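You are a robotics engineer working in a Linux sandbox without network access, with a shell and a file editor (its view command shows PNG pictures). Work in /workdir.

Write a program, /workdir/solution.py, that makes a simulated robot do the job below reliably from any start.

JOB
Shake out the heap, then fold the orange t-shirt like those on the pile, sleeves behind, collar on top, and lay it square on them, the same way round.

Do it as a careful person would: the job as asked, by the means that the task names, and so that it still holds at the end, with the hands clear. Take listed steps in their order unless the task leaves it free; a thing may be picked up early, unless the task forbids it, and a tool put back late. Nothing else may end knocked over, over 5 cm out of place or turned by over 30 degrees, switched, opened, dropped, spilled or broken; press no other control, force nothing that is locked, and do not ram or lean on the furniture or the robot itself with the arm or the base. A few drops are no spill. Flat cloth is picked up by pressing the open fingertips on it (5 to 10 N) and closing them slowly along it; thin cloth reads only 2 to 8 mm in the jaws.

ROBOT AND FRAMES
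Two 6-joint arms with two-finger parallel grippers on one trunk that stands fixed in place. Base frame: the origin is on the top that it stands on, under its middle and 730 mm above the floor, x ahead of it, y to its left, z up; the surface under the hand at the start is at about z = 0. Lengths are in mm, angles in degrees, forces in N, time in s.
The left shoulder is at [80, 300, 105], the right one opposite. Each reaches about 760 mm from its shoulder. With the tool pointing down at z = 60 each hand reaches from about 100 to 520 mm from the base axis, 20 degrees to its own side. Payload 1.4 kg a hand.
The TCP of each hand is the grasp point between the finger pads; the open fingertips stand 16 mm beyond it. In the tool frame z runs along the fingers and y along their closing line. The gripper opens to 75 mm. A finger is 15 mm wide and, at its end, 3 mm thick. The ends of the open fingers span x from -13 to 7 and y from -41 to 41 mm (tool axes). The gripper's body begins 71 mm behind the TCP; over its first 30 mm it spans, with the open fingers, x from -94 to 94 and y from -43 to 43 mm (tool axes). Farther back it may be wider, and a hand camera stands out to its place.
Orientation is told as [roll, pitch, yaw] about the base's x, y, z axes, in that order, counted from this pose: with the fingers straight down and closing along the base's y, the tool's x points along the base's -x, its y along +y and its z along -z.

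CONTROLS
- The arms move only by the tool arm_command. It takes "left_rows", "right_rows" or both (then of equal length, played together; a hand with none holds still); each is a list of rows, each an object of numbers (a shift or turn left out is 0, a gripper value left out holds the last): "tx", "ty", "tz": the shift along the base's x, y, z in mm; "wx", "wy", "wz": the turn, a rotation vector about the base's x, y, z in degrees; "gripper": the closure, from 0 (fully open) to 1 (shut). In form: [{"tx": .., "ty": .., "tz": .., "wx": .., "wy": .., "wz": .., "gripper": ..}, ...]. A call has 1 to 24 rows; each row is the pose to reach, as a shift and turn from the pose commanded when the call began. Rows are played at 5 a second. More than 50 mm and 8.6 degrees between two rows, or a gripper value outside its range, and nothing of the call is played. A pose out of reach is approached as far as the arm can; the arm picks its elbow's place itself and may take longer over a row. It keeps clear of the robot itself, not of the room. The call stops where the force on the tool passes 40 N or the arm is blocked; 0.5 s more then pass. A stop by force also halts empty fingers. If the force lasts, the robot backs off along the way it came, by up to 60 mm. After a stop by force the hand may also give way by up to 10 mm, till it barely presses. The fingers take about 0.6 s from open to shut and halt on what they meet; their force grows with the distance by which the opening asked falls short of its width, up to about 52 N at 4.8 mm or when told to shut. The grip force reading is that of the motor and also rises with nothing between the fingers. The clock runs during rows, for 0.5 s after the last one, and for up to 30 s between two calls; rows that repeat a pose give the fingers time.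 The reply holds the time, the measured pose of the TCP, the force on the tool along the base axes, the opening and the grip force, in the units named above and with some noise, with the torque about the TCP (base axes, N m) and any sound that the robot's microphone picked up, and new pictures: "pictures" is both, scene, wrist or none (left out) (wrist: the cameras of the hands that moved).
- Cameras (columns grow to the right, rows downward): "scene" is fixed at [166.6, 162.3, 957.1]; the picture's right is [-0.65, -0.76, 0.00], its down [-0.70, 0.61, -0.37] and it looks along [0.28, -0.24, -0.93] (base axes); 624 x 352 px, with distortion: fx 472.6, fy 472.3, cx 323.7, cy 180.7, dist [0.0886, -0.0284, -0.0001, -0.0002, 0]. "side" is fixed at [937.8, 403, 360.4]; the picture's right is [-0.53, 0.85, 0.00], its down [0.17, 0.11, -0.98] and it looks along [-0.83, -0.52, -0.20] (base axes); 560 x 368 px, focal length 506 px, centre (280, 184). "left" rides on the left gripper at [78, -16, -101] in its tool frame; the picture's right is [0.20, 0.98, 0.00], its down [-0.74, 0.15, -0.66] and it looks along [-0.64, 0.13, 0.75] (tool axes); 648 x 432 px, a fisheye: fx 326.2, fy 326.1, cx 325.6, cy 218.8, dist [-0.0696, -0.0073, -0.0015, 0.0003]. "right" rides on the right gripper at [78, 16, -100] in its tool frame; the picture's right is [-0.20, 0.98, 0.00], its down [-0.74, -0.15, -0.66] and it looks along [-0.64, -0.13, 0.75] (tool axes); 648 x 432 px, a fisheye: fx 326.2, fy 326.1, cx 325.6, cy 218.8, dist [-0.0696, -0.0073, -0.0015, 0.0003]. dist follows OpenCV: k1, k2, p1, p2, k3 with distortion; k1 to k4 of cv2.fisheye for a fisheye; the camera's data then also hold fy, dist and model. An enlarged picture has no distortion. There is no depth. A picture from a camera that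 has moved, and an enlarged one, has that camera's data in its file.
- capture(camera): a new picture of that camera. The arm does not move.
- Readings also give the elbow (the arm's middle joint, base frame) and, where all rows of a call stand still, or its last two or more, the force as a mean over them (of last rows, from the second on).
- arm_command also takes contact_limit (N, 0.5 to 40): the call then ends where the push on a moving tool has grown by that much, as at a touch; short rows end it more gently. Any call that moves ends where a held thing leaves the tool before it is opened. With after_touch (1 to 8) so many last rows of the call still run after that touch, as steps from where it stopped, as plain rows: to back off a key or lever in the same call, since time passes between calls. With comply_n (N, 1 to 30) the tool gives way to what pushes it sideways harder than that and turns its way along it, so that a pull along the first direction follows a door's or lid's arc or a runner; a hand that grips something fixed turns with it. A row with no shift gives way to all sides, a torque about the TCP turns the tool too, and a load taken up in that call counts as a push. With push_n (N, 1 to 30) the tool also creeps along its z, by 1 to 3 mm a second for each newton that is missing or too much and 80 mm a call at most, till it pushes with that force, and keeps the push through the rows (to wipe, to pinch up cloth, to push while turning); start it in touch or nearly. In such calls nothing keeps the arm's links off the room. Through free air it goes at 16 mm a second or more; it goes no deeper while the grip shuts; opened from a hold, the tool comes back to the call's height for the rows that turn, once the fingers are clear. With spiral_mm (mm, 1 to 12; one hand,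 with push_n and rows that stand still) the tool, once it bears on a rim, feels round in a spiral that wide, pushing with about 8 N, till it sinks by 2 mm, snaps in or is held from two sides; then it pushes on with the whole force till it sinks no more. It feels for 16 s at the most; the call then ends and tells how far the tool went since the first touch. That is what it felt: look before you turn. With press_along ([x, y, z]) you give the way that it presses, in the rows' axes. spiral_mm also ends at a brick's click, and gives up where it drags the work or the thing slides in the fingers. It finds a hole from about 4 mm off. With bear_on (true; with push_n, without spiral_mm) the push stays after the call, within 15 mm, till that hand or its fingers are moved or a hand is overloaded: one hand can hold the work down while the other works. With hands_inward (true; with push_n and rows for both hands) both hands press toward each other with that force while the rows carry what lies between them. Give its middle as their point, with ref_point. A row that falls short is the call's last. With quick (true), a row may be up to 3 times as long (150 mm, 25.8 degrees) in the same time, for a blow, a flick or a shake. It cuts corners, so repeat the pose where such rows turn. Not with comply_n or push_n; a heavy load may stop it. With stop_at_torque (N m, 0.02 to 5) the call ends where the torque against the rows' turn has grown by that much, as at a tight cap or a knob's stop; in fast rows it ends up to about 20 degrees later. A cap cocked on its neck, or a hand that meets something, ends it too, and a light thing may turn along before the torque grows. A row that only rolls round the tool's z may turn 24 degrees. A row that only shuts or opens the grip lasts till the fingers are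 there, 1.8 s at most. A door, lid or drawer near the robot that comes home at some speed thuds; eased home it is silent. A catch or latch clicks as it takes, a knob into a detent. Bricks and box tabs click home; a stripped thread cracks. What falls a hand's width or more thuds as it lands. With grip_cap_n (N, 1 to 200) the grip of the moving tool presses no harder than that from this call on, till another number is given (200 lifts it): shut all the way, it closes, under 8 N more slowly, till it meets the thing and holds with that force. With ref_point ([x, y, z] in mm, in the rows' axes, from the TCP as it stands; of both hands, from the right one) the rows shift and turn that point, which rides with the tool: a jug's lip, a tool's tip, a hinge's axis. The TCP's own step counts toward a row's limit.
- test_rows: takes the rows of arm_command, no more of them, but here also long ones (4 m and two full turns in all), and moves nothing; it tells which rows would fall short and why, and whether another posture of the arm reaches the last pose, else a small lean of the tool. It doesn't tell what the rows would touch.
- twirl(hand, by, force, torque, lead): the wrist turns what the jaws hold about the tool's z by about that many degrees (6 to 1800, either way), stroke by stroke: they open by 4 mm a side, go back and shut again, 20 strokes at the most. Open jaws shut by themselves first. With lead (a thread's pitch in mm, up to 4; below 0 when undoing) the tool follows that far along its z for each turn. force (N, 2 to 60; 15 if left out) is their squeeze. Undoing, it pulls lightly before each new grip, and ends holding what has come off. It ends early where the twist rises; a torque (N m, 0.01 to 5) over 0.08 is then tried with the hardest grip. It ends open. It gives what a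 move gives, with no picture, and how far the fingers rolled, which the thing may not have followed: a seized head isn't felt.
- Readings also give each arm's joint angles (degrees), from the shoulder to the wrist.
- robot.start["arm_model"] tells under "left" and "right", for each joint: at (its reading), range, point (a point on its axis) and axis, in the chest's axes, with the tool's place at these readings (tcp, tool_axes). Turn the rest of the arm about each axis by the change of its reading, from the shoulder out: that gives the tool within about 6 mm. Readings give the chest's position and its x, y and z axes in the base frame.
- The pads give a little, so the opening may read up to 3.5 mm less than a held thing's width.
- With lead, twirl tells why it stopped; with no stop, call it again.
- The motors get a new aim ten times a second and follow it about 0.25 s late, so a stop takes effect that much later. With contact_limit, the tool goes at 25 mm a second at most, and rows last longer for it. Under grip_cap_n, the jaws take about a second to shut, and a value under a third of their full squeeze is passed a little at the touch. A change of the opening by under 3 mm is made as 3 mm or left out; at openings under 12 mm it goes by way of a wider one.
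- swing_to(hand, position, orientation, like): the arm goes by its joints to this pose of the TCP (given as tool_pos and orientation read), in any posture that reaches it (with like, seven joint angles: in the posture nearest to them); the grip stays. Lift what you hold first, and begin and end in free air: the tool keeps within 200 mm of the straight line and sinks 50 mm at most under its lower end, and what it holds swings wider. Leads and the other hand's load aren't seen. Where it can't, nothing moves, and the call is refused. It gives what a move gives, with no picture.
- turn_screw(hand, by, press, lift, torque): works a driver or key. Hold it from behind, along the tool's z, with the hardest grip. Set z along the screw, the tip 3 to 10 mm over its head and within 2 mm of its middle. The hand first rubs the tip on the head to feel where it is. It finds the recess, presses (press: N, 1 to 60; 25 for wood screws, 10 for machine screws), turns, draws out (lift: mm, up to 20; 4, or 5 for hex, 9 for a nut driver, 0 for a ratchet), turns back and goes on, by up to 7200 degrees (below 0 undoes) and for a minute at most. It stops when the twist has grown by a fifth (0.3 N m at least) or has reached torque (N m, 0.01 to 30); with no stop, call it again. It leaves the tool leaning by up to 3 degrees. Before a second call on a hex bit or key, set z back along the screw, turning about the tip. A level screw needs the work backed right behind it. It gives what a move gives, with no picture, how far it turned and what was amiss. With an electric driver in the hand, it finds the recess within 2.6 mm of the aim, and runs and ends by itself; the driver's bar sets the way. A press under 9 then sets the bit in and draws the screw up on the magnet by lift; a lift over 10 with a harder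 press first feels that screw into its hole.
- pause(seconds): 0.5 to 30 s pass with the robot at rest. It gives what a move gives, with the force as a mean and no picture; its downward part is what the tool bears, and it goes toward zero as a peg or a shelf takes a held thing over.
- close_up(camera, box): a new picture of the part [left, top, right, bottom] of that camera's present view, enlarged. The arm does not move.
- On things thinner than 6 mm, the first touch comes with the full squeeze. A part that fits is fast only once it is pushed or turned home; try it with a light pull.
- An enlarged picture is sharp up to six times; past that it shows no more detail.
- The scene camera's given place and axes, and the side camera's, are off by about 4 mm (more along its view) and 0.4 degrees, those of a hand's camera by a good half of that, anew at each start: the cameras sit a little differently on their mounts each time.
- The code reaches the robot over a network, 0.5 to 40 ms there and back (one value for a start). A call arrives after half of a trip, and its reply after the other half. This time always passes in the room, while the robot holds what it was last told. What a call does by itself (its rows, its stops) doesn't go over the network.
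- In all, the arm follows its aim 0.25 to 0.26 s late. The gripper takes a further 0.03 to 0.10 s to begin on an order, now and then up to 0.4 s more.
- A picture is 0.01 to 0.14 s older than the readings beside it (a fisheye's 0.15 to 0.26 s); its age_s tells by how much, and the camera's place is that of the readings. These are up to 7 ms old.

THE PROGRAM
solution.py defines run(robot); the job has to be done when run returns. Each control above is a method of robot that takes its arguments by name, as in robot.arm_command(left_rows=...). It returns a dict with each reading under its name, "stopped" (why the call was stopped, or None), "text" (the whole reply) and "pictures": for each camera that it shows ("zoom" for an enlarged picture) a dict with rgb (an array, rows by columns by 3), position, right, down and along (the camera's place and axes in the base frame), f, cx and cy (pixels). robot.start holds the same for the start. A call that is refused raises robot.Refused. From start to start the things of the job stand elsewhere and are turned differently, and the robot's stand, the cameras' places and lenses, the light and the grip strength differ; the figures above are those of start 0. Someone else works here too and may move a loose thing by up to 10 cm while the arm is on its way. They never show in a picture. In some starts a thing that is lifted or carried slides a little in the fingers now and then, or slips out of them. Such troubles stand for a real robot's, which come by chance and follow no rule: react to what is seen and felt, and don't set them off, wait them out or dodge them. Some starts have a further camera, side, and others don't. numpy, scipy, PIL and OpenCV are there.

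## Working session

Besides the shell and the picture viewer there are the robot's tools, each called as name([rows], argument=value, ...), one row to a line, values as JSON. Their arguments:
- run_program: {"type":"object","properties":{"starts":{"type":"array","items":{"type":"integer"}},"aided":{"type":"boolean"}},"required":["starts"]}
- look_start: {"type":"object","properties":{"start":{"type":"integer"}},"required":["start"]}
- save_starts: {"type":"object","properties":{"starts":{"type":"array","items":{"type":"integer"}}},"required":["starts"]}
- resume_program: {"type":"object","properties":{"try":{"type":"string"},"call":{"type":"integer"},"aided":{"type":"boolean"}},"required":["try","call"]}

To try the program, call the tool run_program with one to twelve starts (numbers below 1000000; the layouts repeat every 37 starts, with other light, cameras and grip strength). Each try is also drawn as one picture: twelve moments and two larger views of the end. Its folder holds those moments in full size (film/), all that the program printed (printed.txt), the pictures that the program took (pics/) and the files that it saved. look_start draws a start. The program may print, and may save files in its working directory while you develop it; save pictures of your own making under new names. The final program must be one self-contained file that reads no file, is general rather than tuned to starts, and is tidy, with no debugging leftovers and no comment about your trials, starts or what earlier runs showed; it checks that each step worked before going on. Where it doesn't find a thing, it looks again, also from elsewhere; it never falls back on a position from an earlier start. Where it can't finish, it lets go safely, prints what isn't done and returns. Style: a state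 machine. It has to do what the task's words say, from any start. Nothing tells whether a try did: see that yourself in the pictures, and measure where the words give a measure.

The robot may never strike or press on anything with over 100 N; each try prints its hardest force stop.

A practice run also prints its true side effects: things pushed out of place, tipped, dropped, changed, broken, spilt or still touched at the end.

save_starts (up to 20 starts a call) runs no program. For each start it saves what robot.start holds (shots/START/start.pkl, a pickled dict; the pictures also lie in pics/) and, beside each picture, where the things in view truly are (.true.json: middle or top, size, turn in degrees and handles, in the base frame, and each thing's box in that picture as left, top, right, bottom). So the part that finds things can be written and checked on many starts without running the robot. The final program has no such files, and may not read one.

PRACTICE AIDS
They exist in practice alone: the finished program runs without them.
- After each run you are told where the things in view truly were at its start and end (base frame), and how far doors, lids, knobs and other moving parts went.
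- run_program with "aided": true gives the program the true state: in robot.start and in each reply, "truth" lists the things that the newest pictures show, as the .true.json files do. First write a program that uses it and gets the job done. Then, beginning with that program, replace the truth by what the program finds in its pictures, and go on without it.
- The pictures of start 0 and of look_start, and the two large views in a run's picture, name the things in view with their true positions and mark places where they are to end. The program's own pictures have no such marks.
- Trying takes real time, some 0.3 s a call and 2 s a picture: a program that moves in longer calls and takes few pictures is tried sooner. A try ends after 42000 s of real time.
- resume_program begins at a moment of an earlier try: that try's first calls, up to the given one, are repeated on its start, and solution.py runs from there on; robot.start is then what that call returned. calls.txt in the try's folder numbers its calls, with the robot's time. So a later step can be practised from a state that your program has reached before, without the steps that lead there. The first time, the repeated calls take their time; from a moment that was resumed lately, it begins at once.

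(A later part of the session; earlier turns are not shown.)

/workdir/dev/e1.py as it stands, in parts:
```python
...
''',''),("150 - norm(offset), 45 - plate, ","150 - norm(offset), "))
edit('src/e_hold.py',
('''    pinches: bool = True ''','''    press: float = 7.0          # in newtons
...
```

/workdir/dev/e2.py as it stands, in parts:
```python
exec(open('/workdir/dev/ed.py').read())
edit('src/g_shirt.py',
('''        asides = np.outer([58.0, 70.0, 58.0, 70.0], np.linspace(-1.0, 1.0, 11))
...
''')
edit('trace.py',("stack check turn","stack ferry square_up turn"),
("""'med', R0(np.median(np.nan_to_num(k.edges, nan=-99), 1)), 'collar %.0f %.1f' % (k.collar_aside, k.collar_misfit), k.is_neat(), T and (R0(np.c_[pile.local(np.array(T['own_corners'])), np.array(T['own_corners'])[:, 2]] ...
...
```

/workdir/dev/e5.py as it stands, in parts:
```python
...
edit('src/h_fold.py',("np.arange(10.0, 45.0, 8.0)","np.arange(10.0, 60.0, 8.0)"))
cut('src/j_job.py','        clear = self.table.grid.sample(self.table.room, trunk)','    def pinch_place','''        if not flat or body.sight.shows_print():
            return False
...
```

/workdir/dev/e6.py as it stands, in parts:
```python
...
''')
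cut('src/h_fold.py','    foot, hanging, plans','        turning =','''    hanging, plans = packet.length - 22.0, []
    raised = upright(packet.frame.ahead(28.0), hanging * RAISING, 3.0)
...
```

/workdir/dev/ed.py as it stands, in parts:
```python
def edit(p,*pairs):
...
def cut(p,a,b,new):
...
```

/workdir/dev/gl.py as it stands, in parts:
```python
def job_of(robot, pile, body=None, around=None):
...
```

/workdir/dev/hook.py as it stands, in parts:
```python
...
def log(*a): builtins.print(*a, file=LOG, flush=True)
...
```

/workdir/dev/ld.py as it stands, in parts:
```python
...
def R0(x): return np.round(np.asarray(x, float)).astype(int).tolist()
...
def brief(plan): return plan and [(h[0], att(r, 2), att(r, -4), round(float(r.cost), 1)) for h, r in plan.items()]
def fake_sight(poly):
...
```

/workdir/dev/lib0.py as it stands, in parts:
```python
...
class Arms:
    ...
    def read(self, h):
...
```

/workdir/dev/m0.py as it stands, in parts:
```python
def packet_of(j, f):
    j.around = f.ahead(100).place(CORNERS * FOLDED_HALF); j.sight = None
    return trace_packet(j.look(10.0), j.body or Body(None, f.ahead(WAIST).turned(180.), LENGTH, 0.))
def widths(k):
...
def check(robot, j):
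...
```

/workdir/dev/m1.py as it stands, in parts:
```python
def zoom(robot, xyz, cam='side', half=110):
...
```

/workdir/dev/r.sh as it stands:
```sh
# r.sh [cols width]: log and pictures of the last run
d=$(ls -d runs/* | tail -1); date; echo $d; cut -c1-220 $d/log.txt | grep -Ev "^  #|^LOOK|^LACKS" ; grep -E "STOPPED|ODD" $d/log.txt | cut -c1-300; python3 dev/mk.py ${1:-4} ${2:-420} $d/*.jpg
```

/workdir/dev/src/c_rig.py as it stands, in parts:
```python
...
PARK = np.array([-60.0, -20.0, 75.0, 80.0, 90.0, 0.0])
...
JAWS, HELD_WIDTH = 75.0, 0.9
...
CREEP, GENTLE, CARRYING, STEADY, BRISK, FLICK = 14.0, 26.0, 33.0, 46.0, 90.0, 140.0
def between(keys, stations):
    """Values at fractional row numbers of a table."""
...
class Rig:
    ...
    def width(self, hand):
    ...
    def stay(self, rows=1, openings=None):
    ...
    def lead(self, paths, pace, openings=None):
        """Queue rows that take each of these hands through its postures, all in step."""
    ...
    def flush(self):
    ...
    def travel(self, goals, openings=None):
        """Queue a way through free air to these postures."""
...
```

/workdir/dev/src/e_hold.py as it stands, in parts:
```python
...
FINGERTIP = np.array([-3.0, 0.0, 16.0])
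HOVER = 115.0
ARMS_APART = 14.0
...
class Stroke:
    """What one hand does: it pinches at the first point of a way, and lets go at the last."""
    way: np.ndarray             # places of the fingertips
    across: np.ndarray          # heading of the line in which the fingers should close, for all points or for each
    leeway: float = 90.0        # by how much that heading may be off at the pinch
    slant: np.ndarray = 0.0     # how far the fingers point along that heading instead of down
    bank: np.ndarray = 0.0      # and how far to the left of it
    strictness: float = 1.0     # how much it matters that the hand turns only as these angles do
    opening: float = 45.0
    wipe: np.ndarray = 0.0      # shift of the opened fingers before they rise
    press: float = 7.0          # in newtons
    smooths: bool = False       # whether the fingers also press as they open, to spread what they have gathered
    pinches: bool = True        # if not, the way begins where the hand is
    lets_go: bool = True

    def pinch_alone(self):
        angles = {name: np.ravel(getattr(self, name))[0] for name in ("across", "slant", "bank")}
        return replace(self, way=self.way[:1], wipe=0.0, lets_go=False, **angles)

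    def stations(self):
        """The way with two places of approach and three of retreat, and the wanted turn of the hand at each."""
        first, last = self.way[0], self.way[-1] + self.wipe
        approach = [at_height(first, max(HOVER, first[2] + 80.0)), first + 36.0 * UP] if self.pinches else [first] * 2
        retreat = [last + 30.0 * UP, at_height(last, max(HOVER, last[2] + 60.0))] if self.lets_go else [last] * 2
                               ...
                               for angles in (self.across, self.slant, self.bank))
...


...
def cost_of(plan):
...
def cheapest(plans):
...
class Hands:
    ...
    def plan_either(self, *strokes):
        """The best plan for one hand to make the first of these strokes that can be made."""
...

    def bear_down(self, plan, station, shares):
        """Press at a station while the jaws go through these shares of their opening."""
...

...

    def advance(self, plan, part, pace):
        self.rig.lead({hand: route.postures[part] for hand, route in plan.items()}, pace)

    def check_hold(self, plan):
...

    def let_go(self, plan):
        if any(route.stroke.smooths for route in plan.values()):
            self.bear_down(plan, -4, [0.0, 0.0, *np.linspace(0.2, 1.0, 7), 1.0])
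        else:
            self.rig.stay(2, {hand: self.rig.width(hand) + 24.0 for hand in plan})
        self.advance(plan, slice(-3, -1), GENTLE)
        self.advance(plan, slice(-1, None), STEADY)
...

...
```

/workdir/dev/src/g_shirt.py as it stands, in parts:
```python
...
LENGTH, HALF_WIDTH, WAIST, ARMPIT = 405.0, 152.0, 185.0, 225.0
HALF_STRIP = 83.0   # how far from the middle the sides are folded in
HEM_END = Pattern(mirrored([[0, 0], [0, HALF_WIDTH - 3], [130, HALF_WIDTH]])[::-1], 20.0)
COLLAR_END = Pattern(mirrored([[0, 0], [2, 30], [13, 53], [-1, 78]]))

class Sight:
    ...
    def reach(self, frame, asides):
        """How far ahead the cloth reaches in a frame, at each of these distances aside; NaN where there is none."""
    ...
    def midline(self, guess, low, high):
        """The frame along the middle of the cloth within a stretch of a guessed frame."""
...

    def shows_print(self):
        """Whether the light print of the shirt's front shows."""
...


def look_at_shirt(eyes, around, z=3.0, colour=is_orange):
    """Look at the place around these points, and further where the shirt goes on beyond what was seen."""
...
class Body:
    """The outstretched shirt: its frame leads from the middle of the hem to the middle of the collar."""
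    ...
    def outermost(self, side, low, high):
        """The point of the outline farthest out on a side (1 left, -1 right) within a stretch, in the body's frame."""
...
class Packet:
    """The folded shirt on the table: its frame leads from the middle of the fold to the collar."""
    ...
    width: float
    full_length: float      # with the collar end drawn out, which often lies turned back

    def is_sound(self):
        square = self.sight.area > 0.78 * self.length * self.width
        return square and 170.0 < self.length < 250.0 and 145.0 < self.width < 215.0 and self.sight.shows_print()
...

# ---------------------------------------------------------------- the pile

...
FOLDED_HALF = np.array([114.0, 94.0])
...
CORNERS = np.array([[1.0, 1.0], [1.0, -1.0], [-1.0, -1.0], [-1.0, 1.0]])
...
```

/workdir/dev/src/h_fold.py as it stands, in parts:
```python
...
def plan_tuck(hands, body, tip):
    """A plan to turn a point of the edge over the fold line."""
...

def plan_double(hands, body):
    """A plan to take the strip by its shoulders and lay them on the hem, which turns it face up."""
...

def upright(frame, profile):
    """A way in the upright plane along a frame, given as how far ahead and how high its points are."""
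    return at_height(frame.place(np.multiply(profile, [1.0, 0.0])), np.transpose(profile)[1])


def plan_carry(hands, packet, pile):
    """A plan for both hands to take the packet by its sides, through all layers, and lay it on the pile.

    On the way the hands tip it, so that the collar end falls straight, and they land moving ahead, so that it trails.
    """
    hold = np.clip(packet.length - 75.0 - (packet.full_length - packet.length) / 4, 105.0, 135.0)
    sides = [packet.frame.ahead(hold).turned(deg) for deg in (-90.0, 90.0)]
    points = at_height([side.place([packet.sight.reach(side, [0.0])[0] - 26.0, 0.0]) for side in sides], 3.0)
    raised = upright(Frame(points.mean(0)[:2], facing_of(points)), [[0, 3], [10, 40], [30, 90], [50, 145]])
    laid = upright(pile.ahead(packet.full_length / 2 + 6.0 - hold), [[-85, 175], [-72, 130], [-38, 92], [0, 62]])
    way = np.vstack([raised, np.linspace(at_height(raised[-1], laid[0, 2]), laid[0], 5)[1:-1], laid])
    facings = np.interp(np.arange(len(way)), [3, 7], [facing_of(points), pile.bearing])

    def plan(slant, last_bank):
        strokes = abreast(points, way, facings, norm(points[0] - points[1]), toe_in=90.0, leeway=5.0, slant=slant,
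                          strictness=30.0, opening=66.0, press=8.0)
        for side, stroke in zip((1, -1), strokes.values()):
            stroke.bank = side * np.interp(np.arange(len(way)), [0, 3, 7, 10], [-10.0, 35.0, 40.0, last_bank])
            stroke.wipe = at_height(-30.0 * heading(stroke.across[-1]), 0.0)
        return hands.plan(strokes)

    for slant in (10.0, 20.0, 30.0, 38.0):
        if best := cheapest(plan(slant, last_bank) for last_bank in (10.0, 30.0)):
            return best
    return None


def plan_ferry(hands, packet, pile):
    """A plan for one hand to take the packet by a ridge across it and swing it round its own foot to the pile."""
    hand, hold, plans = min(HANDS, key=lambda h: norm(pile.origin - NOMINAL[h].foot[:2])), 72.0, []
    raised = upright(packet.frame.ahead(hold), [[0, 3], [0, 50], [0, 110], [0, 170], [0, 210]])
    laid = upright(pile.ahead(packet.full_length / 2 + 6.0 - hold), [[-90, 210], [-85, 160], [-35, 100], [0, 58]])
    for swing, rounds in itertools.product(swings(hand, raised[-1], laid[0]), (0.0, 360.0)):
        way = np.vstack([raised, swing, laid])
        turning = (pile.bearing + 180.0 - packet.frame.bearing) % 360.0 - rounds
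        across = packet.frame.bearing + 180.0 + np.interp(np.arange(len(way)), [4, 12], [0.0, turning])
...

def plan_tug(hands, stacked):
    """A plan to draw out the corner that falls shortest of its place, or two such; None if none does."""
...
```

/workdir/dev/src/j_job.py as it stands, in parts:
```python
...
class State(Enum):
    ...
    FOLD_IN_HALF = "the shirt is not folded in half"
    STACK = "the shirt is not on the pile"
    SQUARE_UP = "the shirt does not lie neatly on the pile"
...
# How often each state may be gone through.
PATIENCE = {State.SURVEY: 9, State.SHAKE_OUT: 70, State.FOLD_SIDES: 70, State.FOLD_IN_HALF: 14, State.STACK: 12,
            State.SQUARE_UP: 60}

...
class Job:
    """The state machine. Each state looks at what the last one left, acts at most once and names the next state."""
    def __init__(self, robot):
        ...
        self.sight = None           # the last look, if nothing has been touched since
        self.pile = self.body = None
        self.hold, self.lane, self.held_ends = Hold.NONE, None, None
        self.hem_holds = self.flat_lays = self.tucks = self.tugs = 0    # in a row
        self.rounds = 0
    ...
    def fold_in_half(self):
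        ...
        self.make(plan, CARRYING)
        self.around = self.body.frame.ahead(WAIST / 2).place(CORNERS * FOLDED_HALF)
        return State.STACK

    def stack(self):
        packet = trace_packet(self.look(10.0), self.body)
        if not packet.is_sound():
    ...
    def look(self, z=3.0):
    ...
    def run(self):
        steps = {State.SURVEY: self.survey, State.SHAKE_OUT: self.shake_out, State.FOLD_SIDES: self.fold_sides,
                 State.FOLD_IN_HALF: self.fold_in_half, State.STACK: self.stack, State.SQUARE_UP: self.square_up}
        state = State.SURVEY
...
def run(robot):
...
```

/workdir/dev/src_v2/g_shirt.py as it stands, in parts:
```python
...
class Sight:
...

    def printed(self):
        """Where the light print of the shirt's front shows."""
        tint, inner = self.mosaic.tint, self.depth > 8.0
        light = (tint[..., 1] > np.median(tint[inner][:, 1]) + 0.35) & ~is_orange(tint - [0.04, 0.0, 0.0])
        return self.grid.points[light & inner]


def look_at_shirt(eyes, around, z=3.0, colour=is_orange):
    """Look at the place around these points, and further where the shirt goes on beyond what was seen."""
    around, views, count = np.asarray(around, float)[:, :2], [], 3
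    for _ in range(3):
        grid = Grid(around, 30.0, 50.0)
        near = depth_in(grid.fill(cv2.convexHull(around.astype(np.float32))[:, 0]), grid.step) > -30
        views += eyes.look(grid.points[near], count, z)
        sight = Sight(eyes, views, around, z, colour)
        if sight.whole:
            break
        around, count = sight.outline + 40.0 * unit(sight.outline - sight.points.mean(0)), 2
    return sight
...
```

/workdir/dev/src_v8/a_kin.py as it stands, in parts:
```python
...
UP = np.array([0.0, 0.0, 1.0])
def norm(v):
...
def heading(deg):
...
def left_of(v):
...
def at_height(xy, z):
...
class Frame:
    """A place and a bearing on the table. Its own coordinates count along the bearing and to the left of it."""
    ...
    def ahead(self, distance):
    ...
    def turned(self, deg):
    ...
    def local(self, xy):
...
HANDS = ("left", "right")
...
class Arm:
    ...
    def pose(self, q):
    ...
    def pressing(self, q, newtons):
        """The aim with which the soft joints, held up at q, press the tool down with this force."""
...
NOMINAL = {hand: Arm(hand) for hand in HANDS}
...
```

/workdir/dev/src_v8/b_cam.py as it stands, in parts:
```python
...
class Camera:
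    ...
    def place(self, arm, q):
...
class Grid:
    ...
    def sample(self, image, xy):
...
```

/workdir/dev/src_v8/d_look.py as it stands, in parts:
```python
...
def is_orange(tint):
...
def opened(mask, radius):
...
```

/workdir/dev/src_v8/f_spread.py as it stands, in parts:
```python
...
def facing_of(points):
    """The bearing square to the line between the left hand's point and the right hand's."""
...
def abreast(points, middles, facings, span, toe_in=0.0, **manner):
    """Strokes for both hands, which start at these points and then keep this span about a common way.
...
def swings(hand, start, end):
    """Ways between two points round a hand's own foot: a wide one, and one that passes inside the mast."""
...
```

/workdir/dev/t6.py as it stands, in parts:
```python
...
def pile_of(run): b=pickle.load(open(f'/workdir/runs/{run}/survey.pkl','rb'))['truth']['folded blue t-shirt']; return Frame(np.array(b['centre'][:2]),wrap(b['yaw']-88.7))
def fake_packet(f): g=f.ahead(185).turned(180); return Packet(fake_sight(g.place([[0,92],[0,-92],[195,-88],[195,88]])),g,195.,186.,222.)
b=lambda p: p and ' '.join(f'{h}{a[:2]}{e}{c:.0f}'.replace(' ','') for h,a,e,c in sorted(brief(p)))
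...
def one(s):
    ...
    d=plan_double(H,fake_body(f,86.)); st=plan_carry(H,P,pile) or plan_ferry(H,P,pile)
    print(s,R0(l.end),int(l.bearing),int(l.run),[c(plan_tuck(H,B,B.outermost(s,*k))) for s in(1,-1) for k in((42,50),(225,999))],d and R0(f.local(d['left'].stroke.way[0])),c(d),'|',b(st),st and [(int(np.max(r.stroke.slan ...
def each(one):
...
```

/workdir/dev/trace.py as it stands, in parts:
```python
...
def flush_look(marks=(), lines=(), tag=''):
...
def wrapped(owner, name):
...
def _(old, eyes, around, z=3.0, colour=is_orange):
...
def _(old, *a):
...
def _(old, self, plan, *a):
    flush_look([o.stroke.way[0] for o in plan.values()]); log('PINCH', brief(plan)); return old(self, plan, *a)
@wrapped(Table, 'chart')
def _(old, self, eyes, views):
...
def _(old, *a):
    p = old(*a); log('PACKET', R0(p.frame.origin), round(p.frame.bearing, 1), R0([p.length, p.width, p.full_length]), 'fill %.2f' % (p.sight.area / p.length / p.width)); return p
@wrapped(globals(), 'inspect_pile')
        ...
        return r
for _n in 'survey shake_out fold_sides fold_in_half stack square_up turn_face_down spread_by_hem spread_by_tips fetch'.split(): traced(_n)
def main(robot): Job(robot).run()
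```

```bash
cd /workdir/dev; cp -r src src_v9; cat ed.py; cat > /tmp/e.py <<'E'
exec(open('ed.py').read())
edit('src/e_hold.py',
('''    def is_sound(self):
        """Whether the hand also''','''    def touching(self, opening):
        """The posture for the pinch in which the lower fingertip just touches, with the jaws this wide open."""
        rise = opening / 2 * abs(self.arm.pose(self.postures[2])[1][2, 1])
        return between(self.postures[[2, 1]], max(rise - 4.0, 0.0) / POISED)

    def is_sound(self):
        """Whether the hand also'''),
('HOVER = 115.0','HOVER, POISED = 115.0, 36.0'),('first + 36.0 * UP','first + POISED * UP'),
('''    smooths: bool = False       # whether the fingers also press as they open, to spread what they have gathered
''',''))
cut('src/e_hold.py','    def bear_down(','    def advance(','''    def approach(self, plan):
        self.rig.travel({**dict.fromkeys(HANDS, PARK), **{h: r.postures[0] for h, r in plan.items()}},
                        {h: r.stroke.opening for h, r in plan.items()})
        self.rig.stay()
        self.advance(plan, slice(1, 2), STEADY)

    def pinch(self, plan):
        """Press the open fingertips on the cloth and close them."""
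        self.approach(plan)
        self.rig.lead({h: [r.touching(r.stroke.opening)] for h, r in plan.items()}, CREEP)
        for i, share in enumerate((1.0, 1.0, 0.84, 0.68, 0.52, 0.36, 0.2, 0.0)):
            # The press changes from row to row, since a row that only works the jaws would wait for them.
            extra = 3.0 * min(self.misses, 1) + i % 2
            openings = {h: share * r.stroke.opening for h, r in plan.items()}
            aims = {h: [r.arm.pressing(r.touching(openings[h]), r.stroke.press + extra)] for h, r in plan.items()}
            self.rig.lead(aims, CREEP, openings)
        self.rig.flush()
        self.advance(plan, slice(2, 3), STEADY)
        self.check_hold(plan)

    def brush(self, plan):
        """Follow the way with the fingers open."""
        self.approach(plan)
        self.advance(plan, slice(2, -3), CREEP)
        self.withdraw(plan)

''')
cut('src/e_hold.py','    def let_go(','        self.advance(plan, slice(-3, -1), GENTLE)','''    def let_go(self, plan):
        self.rig.stay(2, {hand: self.rig.width(hand) + 24.0 for hand in plan})
        self.withdraw(plan)

    def withdraw(self, plan):
''')
cut('src/g_shirt.py','    def shows_print(self):','def look_at_shirt','''    def printed(self):
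        """The points at which the light print of the shirt's front shows."""
        tint, inner = self.mosaic.tint, self.depth > 8.0
        light = (tint[..., 1] > np.median(tint[inner][:, 1]) + 0.35) & ~is_orange(tint - [0.04, 0.0, 0.0])
        return self.grid.points[opened(light & inner, 1)]

    def shows_print(self):
        return len(self.printed()) > 80

    def chest_length(self, frame):
        """How far the cloth reaches from the print's lower edge, along a frame that leads to the collar."""
        if not self.shows_print():
            return 0.0
        collar = np.median(np.nan_to_num(self.reach(frame, [-25.0, 0.0, 25.0])))
        return collar - np.percentile(frame.local(self.printed())[:, 0], 5)


''')
cut('src/g_shirt.py','    full_length: float','# ---------------------------------------------------------------- the pile','''
    def shortfall(self):
        """By how much the collar falls short of its place, where it stands up or lies turned back."""
        return CHEST_LENGTH - self.sight.chest_length(self.frame)

    def is_sound(self):
        square = self.sight.area > 0.8 * self.length * self.width
        return square and 200.0 < self.length < 250.0 and 160.0 < self.width < 215.0 and self.shortfall() < 22.0


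def trace_packet(sight, guess):
    """The packet near a guessed frame."""
    frame = sight.midline(guess, *np.percentile(guess.local(sight.points)[:, 0], [12, 70]))
    low, high = np.percentile(frame.local(sight.points), [0.2, 99.8], axis=0) + [[-1.0], [1.0]]
    return Packet(sight, Frame(frame.place([low[0], (low[1] + high[1]) / 2]), frame.bearing), *(high - low))


''')
edit('src/g_shirt.py',('HALF_STRIP = 83.0   # how far from the middle the sides are folded in\n','HALF_STRIP = 83.0       # how far from the middle the sides are folded in\nCHEST_LENGTH = 188.0    # from the lower edge of the print to the back of the collar\n'))
cut('src/h_fold.py','def plan_double(','def plan_tug','''def upright(frame, profile):
    """A way in the upright plane along a frame, given as how far ahead and how high its points are."""
    return at_height(frame.place(np.multiply(profile, [1.0, 0.0])), np.transpose(profile)[1])


def plan_double(hands, body):
    """A plan to take the strip by its shoulders and lay them on the hem, which turns it face up.

    The hands first rise steeply, which draws the hem away from the robot, and part a little to keep the collar taut.
    """
    frame, along = body.frame, heading(body.frame.bearing)
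    for inset, span in itertools.product((14.0, 28.0, 42.0, 56.0, 76.0), (128.0, 144.0)):
        start = body.sight.reach(frame, [56.0, -56.0]).min() - inset - 5.0 * min(hands.misses, 2)
        end = 2.0 * body.length - start - 322.0
        points = at_height(frame.place([[start, span / 2], [start, -span / 2]]), 3.0)
        top = 190.0 - inset
        way = upright(frame, [[start, 3], [start - 5, 0.35 * top], [start - 10, 0.7 * top], [start - 20, top],
                              [0.7 * start + 0.3 * end, top + 5], [0.4 * start + 0.6 * end, 0.9 * top],
                              [end + 60, 0.68 * top], [end + 20, 0.4 * top], [end, 26]])
        strokes = abreast(points, way, np.full(9, frame.bearing), np.interp(range(9), [0, 2], [span, span + 16.0]),
                          toe_in=165.0, leeway=45.0, slant=np.interp(range(9), [3, 7], [0.0, -28.0]), strictness=3.0,
                          opening=46.0)
        for side, stroke in zip((1, -1), strokes.values()):
            stroke.wipe = at_height(10.0 * side * left_of(along) - 42.0 * along, 6.0)
        if plan := hands.table.grid.sample(hands.table.inland, points).min() > 22.0 and hands.plan(strokes):
            return plan
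    return None


def plan_brush(hands, packet, height):
    """A plan to stroke over the chest toward the collar, which lays the collar out flat."""
    way = upright(packet.frame, [[65, height], [120, height], [175, height], [225, height + 12.0]])
    return hands.plan_either(*(Stroke(way[:count], packet.frame.bearing + 90.0, 15.0, bank=-20.0, opening=JAWS)
                               for count in (4, 3)))


# ---------------------------------------------------------------- stacking

LANDING = 3     # the points at the end of a way to the pile that lead down onto it


def plan_carry(hands, packet, pile):
    """A plan for both hands to take the packet by its sides, through all layers, and lay it on the pile.

    The hands land moving ahead, so that the collar end trails.
    """
    hold = packet.length - 95.0
    sides = [packet.frame.ahead(hold).turned(deg) for deg in (-90.0, 90.0)]
    points = at_height([side.place([packet.sight.reach(side, [0.0])[0] - 26.0, 0.0]) for side in sides], 3.0)
    raised = upright(Frame(points.mean(0)[:2], facing_of(points)), [[0, 3], [10, 35], [30, 75], [45, 120]])
    laid = upright(pile.ahead(packet.length / 2 - hold), [[-55, 135], [-38, 107], [-16, 80], [0, 62]])
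    way = np.vstack([raised, np.linspace(at_height(raised[-1], laid[0, 2]), laid[0], 5)[1:-1], laid])
    facings = np.interp(range(len(way)), [3, 7], [facing_of(points), pile.bearing])
    strokes = abreast(points, way, facings, norm(points[0] - points[1]), toe_in=90.0, leeway=5.0, strictness=30.0,
                      opening=66.0, press=8.0)
    for side, stroke in zip((1, -1), strokes.values()):
        stroke.bank = side * np.interp(range(len(way)), [0, 4], [-10.0, 10.0])
        stroke.wipe = at_height(-30.0 * heading(stroke.across[-1]), 0.0)
    for slants in sorted(itertools.product((6.0, 22.0, 38.0), repeat=2), key=sum):
        plan = hands.plan({hand: replace(strokes[hand], slant=slant) for hand, slant in zip(HANDS, slants)})
        if plan and cost_of(plan) < 45.0:
            return plan
    return None


def plan_ferry(hands, packet, pile):
    """A plan for one hand to take the packet by a ridge across it and swing it round its own foot to the pile."""
    hand, hold, plans = min(HANDS, key=lambda h: norm(pile.origin - NOMINAL[h].foot[:2])), 72.0, []
    raised = upright(packet.frame.ahead(hold), [[0, 3], [0, 50], [0, 110], [0, 170], [0, 210]])
    laid = upright(pile.ahead(packet.length / 2 + 6.0 - hold), [[-90, 210], [-85, 160], [-35, 100], [0, 58]])
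    for swing, rounds in itertools.product(swings(hand, raised[-1], laid[0]), (0.0, 360.0)):
        way = np.vstack([raised, swing, laid])
        turning = (pile.bearing + 180.0 - packet.frame.bearing) % 360.0 - rounds
        across = packet.frame.bearing + 180.0 + np.interp(np.arange(len(way)), [4, 12], [0.0, turning])
        slant = np.interp(np.arange(len(way)), [0, 2, 13, 15], [0.0, 30.0, 30.0, 0.0])
        plans.append(hands.plan({hand: Stroke(way, across, 5.0, slant, strictness=10.0, opening=70.0, press=10.0)}))
    return cheapest(plans)


''')
edit('src/j_job.py',
('''    STACK = "the''','''    SMOOTH = "the collar does not lie flat"
    STACK = "the'''),
('''State.FOLD_IN_HALF: 14, State.STACK: 12,
            State.SQUARE_UP: 60}''','''State.FOLD_IN_HALF: 14, State.SMOOTH: 30,
            State.STACK: 14, State.SQUARE_UP: 60}'''),
('self.pile = self.body = None','self.pile = self.body = self.fold = None'),
('self.tucks = self.tugs = 0','self.tucks = self.brushes = self.tugs = 0'),
('''        self.around = self.body.frame.ahead(WAIST / 2).place(CORNERS * FOLDED_HALF)
        return State.STACK
''','''        self.fold, self.brushes = self.body.frame.ahead(WAIST + 60.0).turned(180.0), 0
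        self.around = self.fold.ahead(FOLDED_HALF[0]).place(CORNERS * FOLDED_HALF)
        return State.SMOOTH

    def smooth(self):
        packet = trace_packet(self.look(10.0), self.fold)
        self.fold = packet.frame
        ruffled = 13.0 < packet.shortfall() < 100.0 and self.brushes < 3
        if plan := ruffled and plan_brush(self.hands, packet, 22.0 - 4.0 * self.brushes):
            self.sight, self.brushes = None, self.brushes + 1
            self.hands.brush(plan)
            return State.SMOOTH
        return State.STACK
'''),
('trace_packet(self.look(10.0), self.body)','trace_packet(self.look(10.0), self.fold)'),
('''State.FOLD_IN_HALF: self.fold_in_half, State.STACK: self.stack, State.SQUARE_UP: self.square_up}''','''State.FOLD_IN_HALF: self.fold_in_half, State.SMOOTH: self.smooth, State.STACK: self.stack,
                 State.SQUARE_UP: self.square_up}'''))
edit('trace.py',("R0([p.length, p.width, p.full_length])","R0([p.length, p.width]), 'short %.0f' % p.shortfall()"),("fold_in_half stack square_up","fold_in_half smooth stack square_up"),
("@wrapped(Table, 'chart')","@wrapped(Hands, 'brush')\ndef _(old, self, plan, *a):\n    flush_look([o.stroke.way[0] for o in plan.values()]); log('BRUSH', brief(plan)); return old(self, plan, *a)\n@wrapped(Table, 'chart')"),
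("log('PINCH', brief(plan))","log('PINCH', brief(plan), [int(np.ravel(r.stroke.slant)[0]) for r in plan.values()])"))
edit('m0.py',("j.body or Body(None, f.ahead(WAIST).turned(180.), LENGTH, 0.)","f"))
edit('t6.py',("g=f.ahead(185).turned(180); return Packet(fake_sight(g.place([[0,92],[0,-92],[195,-88],[195,88]])),g,195.,186.,222.)","g=f.ahead(240).turned(180); return Packet(fake_sight(g.place([[0,96],[0,-96],[225,-88],[225,88]])),g,225.,192.)"),
("[(int(np.max(r.stroke.slant)),int(np.ravel(r.stroke.bank)[-1])) for r in st.values()][0]","[int(np.max(r.stroke.slant)) for h,r in sorted(st.items())],'brush',b(plan_brush(H,P,22.))"),
("[c(plan_tuck(H,B,B.outermost(s,*k))) for s in(1,-1) for k in((42,50),(225,999))],",""),("c(d),'|'","b(d),'|'"))
E
python3 /tmp/e.py; cd ..; time python3 dev/t6.py | sort -n
```

```text
def edit(p,*pairs):
    p='/workdir/dev/'+p; s=open(p).read()
    for a,b in pairs:
        assert a in s,(p,a); s=s.replace(a,b)
    open(p,'w').write(s)
def cut(p,a,b,new):
    p='/workdir/dev/'+p; s=open(p).read(); i=s.index(a); j=s.index(b,i) if b else len(s); open(p,'w').write(s[:i]+new+s[j:])
0 [240, -320] 24 450 [401, 64] l(15,-40)(15,-20,-30)9 r(-30,20)(-30,0,0)5 | l(0,0)(0,0,-15)11 r(0,-20)(0,-20,0)2 [22, 6] brush r(0,-10)(0,0,0)1 in 31 cl 35
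1 [220, -290] 18 450 [399, 64] l(15,-40)(15,-20,-30)10 r(-15,20)(-15,0,-15)4 | l(0,-10)(0,-10,0)0 r(0,-20)(0,-20,0)2 [22, 6] brush r(0,0)(15,0,15)3 in 15 cl 29
2 [210, -250] 12 450 [399, 64] l(15,-40)(15,-10,-15)7 r(-15,10)(-15,0,-15)3 | l(0,-20)(0,-20,-15)13 r(0,-20)(0,-20,0)2 [6, 6] brush r(0,0)(0,0,-15)2 in 15 cl 22
3 [260, -320] 30 449 [401, 64] l(0,-40)(0,-30,-30)10 r(-30,30)(-30,0,0)6 | l(0,-20)(0,-20,-15)13 r(0,-20)(0,-20,15)6 [22, 6] brush r(0,-10)(0,-10,0)1 in 51 cl 55
4 [200, 250] -18 450 [385, 64] l(15,10)(15,10,15)4 r(-45,-40)(-45,-10,15)9 | l(0,-10)(0,0,-30)15 [30] brush l(0,0)(15,0,15)3 in 21 cl -5
5 [240, -280] 24 450 [401, 64] l(0,-40)(0,-30,-15)9 r(-30,20)(-30,-10,-15)6 | l(0,0)(0,0,0)0 r(0,-30)(0,-30,15)8 [22, 6] brush r(0,-10)(0,0,15)1 in 33 cl 26
6 [250, -280] 30 450 [401, 64] l(15,-30)(15,-20,-30)8 r(-30,20)(-30,0,0)6 | r(0,-10)(0,-20,15)6 [30] brush r(0,-10)(0,0,0)1 in 105 cl 30
7 [190, -260] 12 450 [357, 64] l(15,-40)(15,-20,-15)7 r(-15,10)(-15,10,-15)2 | l(0,-20)(0,-20,-15)13 r(0,-10)(0,-10,0)0 [6, 6] brush r(0,0)(-15,0,-15)3 in -27 cl 15
8 [210, -290] 18 450 [399, 64] l(0,-40)(0,-20,-30)9 r(-15,10)(-15,0,-15)3 | l(0,0)(0,0,0)0 r(0,-10)(0,-10,0)0 [22, 6] brush r(0,0)(-30,0,-15)4 in 9 cl 21
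9 [170, -20] -18 448 [399, 64] l(15,-40)(15,-20,0)8 r(-30,-10)(-30,-10,30)6 | l(0,-10)(0,-10,0)0 r(0,-20)(0,-20,15)6 [6, 6] brush r(0,0)(0,0,0)0 in 27 cl 40
10 [280, -390] 36 444 [400, 64] l(15,-40)(15,-30,-45)13 r(-30,30)(-30,0,0)6 | l(0,-10)(0,-10,0)2 r(0,-20)(0,-20,0)2 [38, 6] brush r(0,0)(0,0,0)0 in 3 cl 26
11 [190, -260] 12 450 [371, 64] l(0,-40)(0,-20,-15)7 r(-15,10)(-15,10,-15)2 | l(0,-10)(0,-10,-15)12 r(0,-10)(0,-10,0)0 [6, 6] brush r(0,0)(-15,0,-15)3 in -3 cl 9
12 [210, -230] 12 450 [399, 64] l(0,-40)(0,-20,-15)7 r(-15,10)(-15,10,-15)3 | l(0,-30)(0,-30,0)8 r(0,-20)(0,-20,0)2 [6, 6] brush r(0,0)(0,0,0)1 in 21 cl 44
13 [250, -280] 30 450 [401, 64] l(0,-30)(0,-20,-30)7 r(-30,30)(-30,10,0)5 | l(0,-10)(0,-20,-15)21 r(0,-20)(0,-20,15)6 [6, 6] brush r(0,0)(0,0,15)1 in 61 cl 48
14 [220, -290] 18 450 [399, 64] l(15,-40)(15,-20,-30)10 r(-15,20)(-15,0,-15)4 | l(0,-10)(0,-10,0)0 r(0,-20)(0,-20,0)2 [22, 6] brush r(0,0)(15,0,15)2 in 27 cl 26
15 [190, -220] 12 450 [385, 64] l(0,-40)(0,-30,0)8 r(-15,10)(-15,0,-15)4 | l(0,-30)(0,-30,0)8 r(0,-10)(0,-20,0)3 [6, 6] brush r(0,0)(0,0,0)1 in -3 cl 21
16 [190, -230] 12 450 [385, 64] l(0,-40)(0,-20,-15)7 r(0,10)(0,10,-15)4 | l(0,-30)(0,-20,0)8 r(0,0)(0,0,15)4 [6, 6] brush r(0,0)(0,0,-15)1 in -3 cl 21
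17 [230, -230] 24 450 [401, 64] l(0,-30)(0,-20,-15)6 r(-15,20)(-15,10,-15)4 | r(0,-20)(0,-20,15)5 [30] brush r(0,0)(0,0,-15)1 in 127 cl 51
18 [180, -200] 12 450 [357, 64] l(15,-30)(15,-20,-15)4 r(0,10)(0,10,-15)2 | l(0,-10)(0,-10,0)1 r(0,0)(0,0,15)4 [6, 6] brush r(0,0)(0,0,0)0 in -27 cl 15
19 [250, -260] 30 449 [401, 64] l(-15,-30)(-15,-40,-15)8 r(-30,-30)(-30,-10,15)7 | l(0,0)(0,0,-15)12 r(0,-20)(0,-20,15)6 [6, 6] brush r(0,0)(0,0,15)2 in 45 cl 46
20 [200, -250] 12 450 [385, 64] l(0,-40)(0,-20,-15)7 r(-15,10)(-15,10,-15)3 | l(0,-40)(0,-30,0)12 r(0,-10)(0,-10,0)0 [6, 6] brush r(0,0)(-15,0,0)2 in 3 cl 21
21 [260, -310] 30 447 [401, 64] l(15,-40)(15,-20,-30)9 r(-30,30)(-30,0,0)6 | l(0,0)(0,0,-15)7 r(0,-20)(0,-20,0)2 [22, 6] brush r(0,-10)(0,0,0)0 in 45 cl 41
22 [210, -320] 18 450 [385, 64] l(30,-40)(30,-10,-30)11 r(-15,10)(-15,10,-15)4 | l(0,-10)(0,-10,-15)12 r(0,-10)(0,-10,15)4 [22, 6] brush r(0,0)(15,0,0)2 in -3 cl -30
23 [200, -260] 12 450 [371, 64] l(0,-40)(0,-20,-15)7 r(0,10)(0,20,0)3 | l(0,-20)(0,-20,-15)13 r(0,-10)(0,-10,0)0 [6, 6] brush r(0,0)(-15,0,0)2 in -3 cl 9
24 [230, -270] 24 450 [401, 64] l(0,-40)(0,-40,-15)9 r(-30,-30)(-30,0,15)7 | l(0,-10)(0,-10,-15)12 r(0,-30)(0,-30,15)8 [6, 6] brush r(0,-10)(0,0,15)2 in 33 cl 47
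25 [220, 240] -36 450 [400, 64] l(15,20)(15,10,0)3 r(0,-20)(0,-30,15)5 | l(0,-10)(0,-20,0)3 [30] brush l(0,0)(-15,0,-15)2 in 13 cl 40
26 [200, -260] 18 450 [385, 64] l(0,-40)(0,-20,-30)8 r(-15,0)(-15,0,-15)3 | l(0,-20)(0,-20,-15)13 r(0,-20)(0,-20,0)2 [6, 6] brush r(0,0)(-15,0,-15)2 in -3 cl 33
27 [220, -250] 24 450 [401, 64] l(15,-30)(15,-10,-15)6 r(-15,20)(-15,0,-15)4 | l(0,0)(0,0,-15)11 r(0,-10)(0,-10,15)4 [6, 6] brush r(0,0)(-15,0,-15)2 in 27 cl 44
28 [200, -250] 18 450 [399, 64] l(0,-30)(0,-30,-15)7 r(-15,10)(-15,10,-15)4 | l(0,0)(0,0,-15)12 r(0,0)(0,0,15)4 [6, 6] brush r(0,0)(-15,0,-15)2 in 15 cl 39
29 [220, -220] 24 450 [401, 64] l(0,-30)(0,-20,-15)5 r(-15,10)(-15,10,-15)3 | l(0,-10)(0,-10,-15)12 r(0,-30)(0,-30,15)8 [6, 6] brush r(0,0)(0,0,-15)1 in 69 cl 51
30 [230, 230] -42 450 [400, 64] l(30,20)(30,0,15)4 r(0,-20)(0,-10,30)5 | l(0,-10)(0,-20,0)6 [30] brush r(0,0)(0,10,0)1 in 22 cl 43
31 [230, -240] 24 450 [401, 64] l(15,-30)(15,-10,-15)6 r(-15,20)(-15,0,-15)5 | l(0,0)(0,0,-15)12 r(0,-20)(0,-20,15)6 [6, 6] brush r(0,0)(-15,0,0)2 in 33 cl 26
32 [170, 20] 18 448 [399, 64] l(30,-10)(30,-10,-30)5 r(-15,-40)(-15,-20,0)7 | l(0,-10)(15,20,-15)16 [30] brush l(0,0)(0,0,0)0 in 13 cl 3
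33 [270, -330] 30 439 [401, 64] l(0,-40)(0,-40,-15)11 r(-45,-40)(-45,-10,0)9 | l(0,-10)(0,-10,-15)12 r(0,-30)(0,-30,0)4 [22, 6] brush r(0,-10)(0,-10,0)1 in 63 cl 40
34 [230, -290] 30 450 [401, 64] l(15,-30)(15,-20,-30)9 r(-30,20)(-30,-20,-15)6 | l(0,-10)(0,-10,0)0 r(0,-10)(0,-10,15)4 [22, 6] brush r(0,0)(0,0,15)1 in 15 cl 9
35 [190, -250] 12 450 [371, 64] l(0,-40)(0,-30,-15)8 r(-15,10)(-15,10,-15)2 | l(0,-20)(0,-20,-15)13 r(0,0)(0,0,0)0 [6, 6] brush r(0,0)(0,10,-15)3 in -15 cl 35
36 [260, -300] 30 446 [401, 64] l(15,-40)(15,-20,-30)10 r(-30,20)(-30,0,0)4 | l(0,0)(0,0,-15)11 r(0,-30)(0,-30,0)4 [22, 6] brush r(0,0)(0,0,0)0 in 33 cl 45
real	1m30.708s
user	2m39.188s
sys	0m2.576s
```

```bash
cd /workdir; cat > dev/m2.py <<'E'

def main(robot):
    if robot.start['time_s'] < 1: return Job(robot).run()
    j = job_of(robot, (474, 202, -23)); j.fold = Frame(np.array([381., -203.]), 213.5); j.around = j.fold.ahead(100).place(CORNERS * FOLDED_HALF)
    while j.smooth() is State.SMOOTH: zoom(robot, at_height(j.fold.origin, 0))
    j.stack(); check(robot, j)
E
python3 dev/build.py m0,trace,gl,x1,m1,m2 045_start13
```

```text
(no output)
```

resume_program(try="054_start13", call=201, aided=true)

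```text
start 13: the program ran to its end; ended at 326 s after 16 calls; force stops 0; side effects: none; picture: runs/072_start13/film.png
truly, at the start (base frame, mm): orange t-shirt middle [435.0, -253.0, 31.0], its own corners (two of the hem, then the upper outer ends) [[502.0, -254.0, 2.0], [447.0, -255.0, 2.0], [406.0, -156.0, 1.0], [487.0, -331.0, 1.0]], the middle of its top edge [333.0, -238.0, 2.0], 21% lying open; folded blue t-shirt middle [473.0, 203.0, 39.0], turned 66.0 degrees; folded white t-shirt middle [479.0, 206.0, 18.0], turned 63.0 degrees; linen board middle [476.0, 207.0, 4.0], turned 65.0 degrees; small wash basket middle [151.0, -614.0, 33.0], turned 93.0 degrees
truly, at the end (base frame, mm): orange t-shirt middle [299.0, -250.0, 17.0], its own corners (two of the hem, then the upper outer ends) [[230.0, -308.0, 11.0], [218.0, -255.0, 6.0], [233.0, -221.0, 9.0], [334.0, -234.0, 15.0]], the middle of its top edge [252.0, -271.0, 49.0], 26% lying open; folded blue t-shirt middle [473.0, 203.0, 39.0], turned 66.0 degrees; folded white t-shirt middle [479.0, 206.0, 18.0], turned 63.0 degrees; linen board middle [476.0, 207.0, 4.0], turned 65.0 degrees; small wash basket middle [151.0, -614.0, 33.0], turned 93.0 degrees
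```

```bash
cd /workdir; sh dev/r.sh 4 400
```

```text
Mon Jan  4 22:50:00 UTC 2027
runs/072_start13
PACKET [380, -201] 213.4 [196, 195] short 9 fill 0.92
STATE smooth -> STACK call 7 t 316 real 9 cpu 0.2
PACKET [380, -201] 213.4 [196, 195] short 9 fill 0.92
STATE stack -> SHAKE_OUT call 7 t 316 real 9 cpu 0.0
Traceback (most recent call last):
  File "solution.py", line 1850, in run
    try: main(robot)
         ~~~~^^^^^^^
  File "solution.py", line 1971, in main
    j.stack(); check(robot, j)
               ~~~~~^^^^^^^^^^
  File "solution.py", line 1861, in check
    k = inspect_pile(j.eyes, j.pile); widths(k); zoom(robot, at_height(j.pile.origin, 60.)); return k
  File "solution.py", line 1877, in new
    def new(*a, **k): return f(old, *a, **k)
                             ~^^^^^^^^^^^^^^
  File "solution.py", line 1912, in _
    flush_look(); k = old(eyes, pile); PEND.append((eyes, k.sight, SPY[0].n, [pile.place((CORNERS * FOLDED_HALF)[[0, 1, 2, 3, 0]])])); T = SPY[0].truth.get('orange t-shirt')
                      ~~~^^^^^^^^^^^^
  File "solution.py", line 1375, in inspect_pile
    return Stacked(Sight(mosaic, np.choose(nearest, is_orange(mosaic.tints)) & mosaic.seen), pile)
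                   ~~~~~^^^^^^^^^^^^^^^^^^^^^^^^^^^^^^^^^^^^^^^^^^^^^^^^^^^^^^^^^^^^^^^^^^^
  File "solution.py", line 1132, in __init__
    raise Lost("a shirt is not where it was")
<run_path>.Lost: a shirt is not where it was
```

View /workdir/dev/m.png

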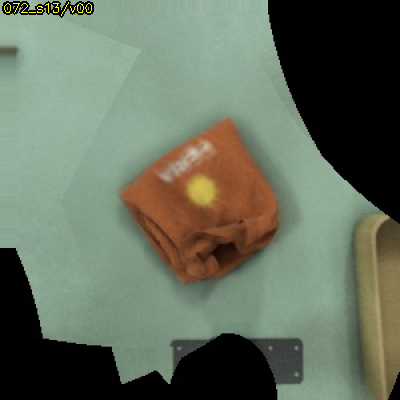

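```bash
cd /workdir/dev; cat > /tmp/e.py <<'E'
exec(open('ed.py').read())
edit('src/j_job.py',("ruffled = 13.0 < packet.shortfall() < 100.0 and self.brushes < 3","ruffled = self.brushes < (3 if packet.shortfall() > 13.0 else 1) and packet.sight.shows_print()"))
E
python3 /tmp/e.py; cd ..; python3 dev/build.py m0,trace,gl,x1,m1,m2 045_start13
```

```text
(no output)
```

resume_program(try="054_start13", call=201, aided=true)

```text
start 13: the program ran to its end; ended at 390 s after 54 calls; force stops 0; side effects: none; picture: runs/073_start13/film.png
truly, at the start (base frame, mm): orange t-shirt middle [435.0, -253.0, 31.0], its own corners (two of the hem, then the upper outer ends) [[502.0, -254.0, 2.0], [447.0, -255.0, 2.0], [406.0, -156.0, 1.0], [487.0, -331.0, 1.0]], the middle of its top edge [333.0, -238.0, 2.0], 21% lying open; folded blue t-shirt middle [473.0, 203.0, 39.0], turned 66.0 degrees; folded white t-shirt middle [479.0, 206.0, 18.0], turned 63.0 degrees; linen board middle [476.0, 207.0, 4.0], turned 65.0 degrees; small wash basket middle [151.0, -614.0, 33.0], turned 93.0 degrees
truly, at the end (base frame, mm): orange t-shirt middle [475.0, 212.0, 68.0], its own corners (two of the hem, then the upper outer ends) [[383.0, 215.0, 57.0], [429.0, 258.0, 56.0], [480.0, 282.0, 59.0], [498.0, 200.0, 63.0]], the middle of its top edge [371.0, 242.0, 55.0], 24% lying open; folded blue t-shirt middle [473.0, 203.0, 39.0], turned 66.0 degrees; folded white t-shirt middle [479.0, 206.0, 18.0], turned 63.0 degrees; linen board middle [476.0, 207.0, 4.0], turned 65.0 degrees; small wash basket middle [151.0, -614.0, 33.0], turned 93.0 degrees
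```

```bash
cd /workdir; sh dev/r.sh 4 400
```

```text
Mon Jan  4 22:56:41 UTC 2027
runs/073_start13
PACKET [380, -202] 213.7 [196, 197] short 48 fill 0.85
BRUSH [('r', (0, 0, 0), (0, 0, 15), 1.4)]
PACKET [376, -221] 208.0 [212, 196] short 42 fill 0.83
BRUSH [('r', (0, 0, 0), (0, 0, 15), 4.5)]
PACKET [356, -257] 196.7 [212, 193] short 5 fill 0.90
STATE smooth -> STACK call 28 t 347 real 111 cpu 0.2
PACKET [356, -258] 196.0 [212, 193] short 5 fill 0.90
PILE [474, 203] -21.5 ('truth at', [-1, 0], -2.5)
PINCH [('l', (0, 0, 0), (0, -20, 0), 3.9), ('r', (0, -20, 0), (0, -20, 15), 6.4)] [22, 6]
STATE stack -> SQUARE_UP call 42 t 379 real 344 cpu 1.8
OVERHANG far,left,near,right [-29, 15, 7, -1] b [1, 10, 6, 1] skew 3 fill 0.85 collar -13 4.4 flaw 1.14 True 105.0
NOTE sides [105, 108, 97, 91, 79] [89, 90, 86, 93, 92]
```

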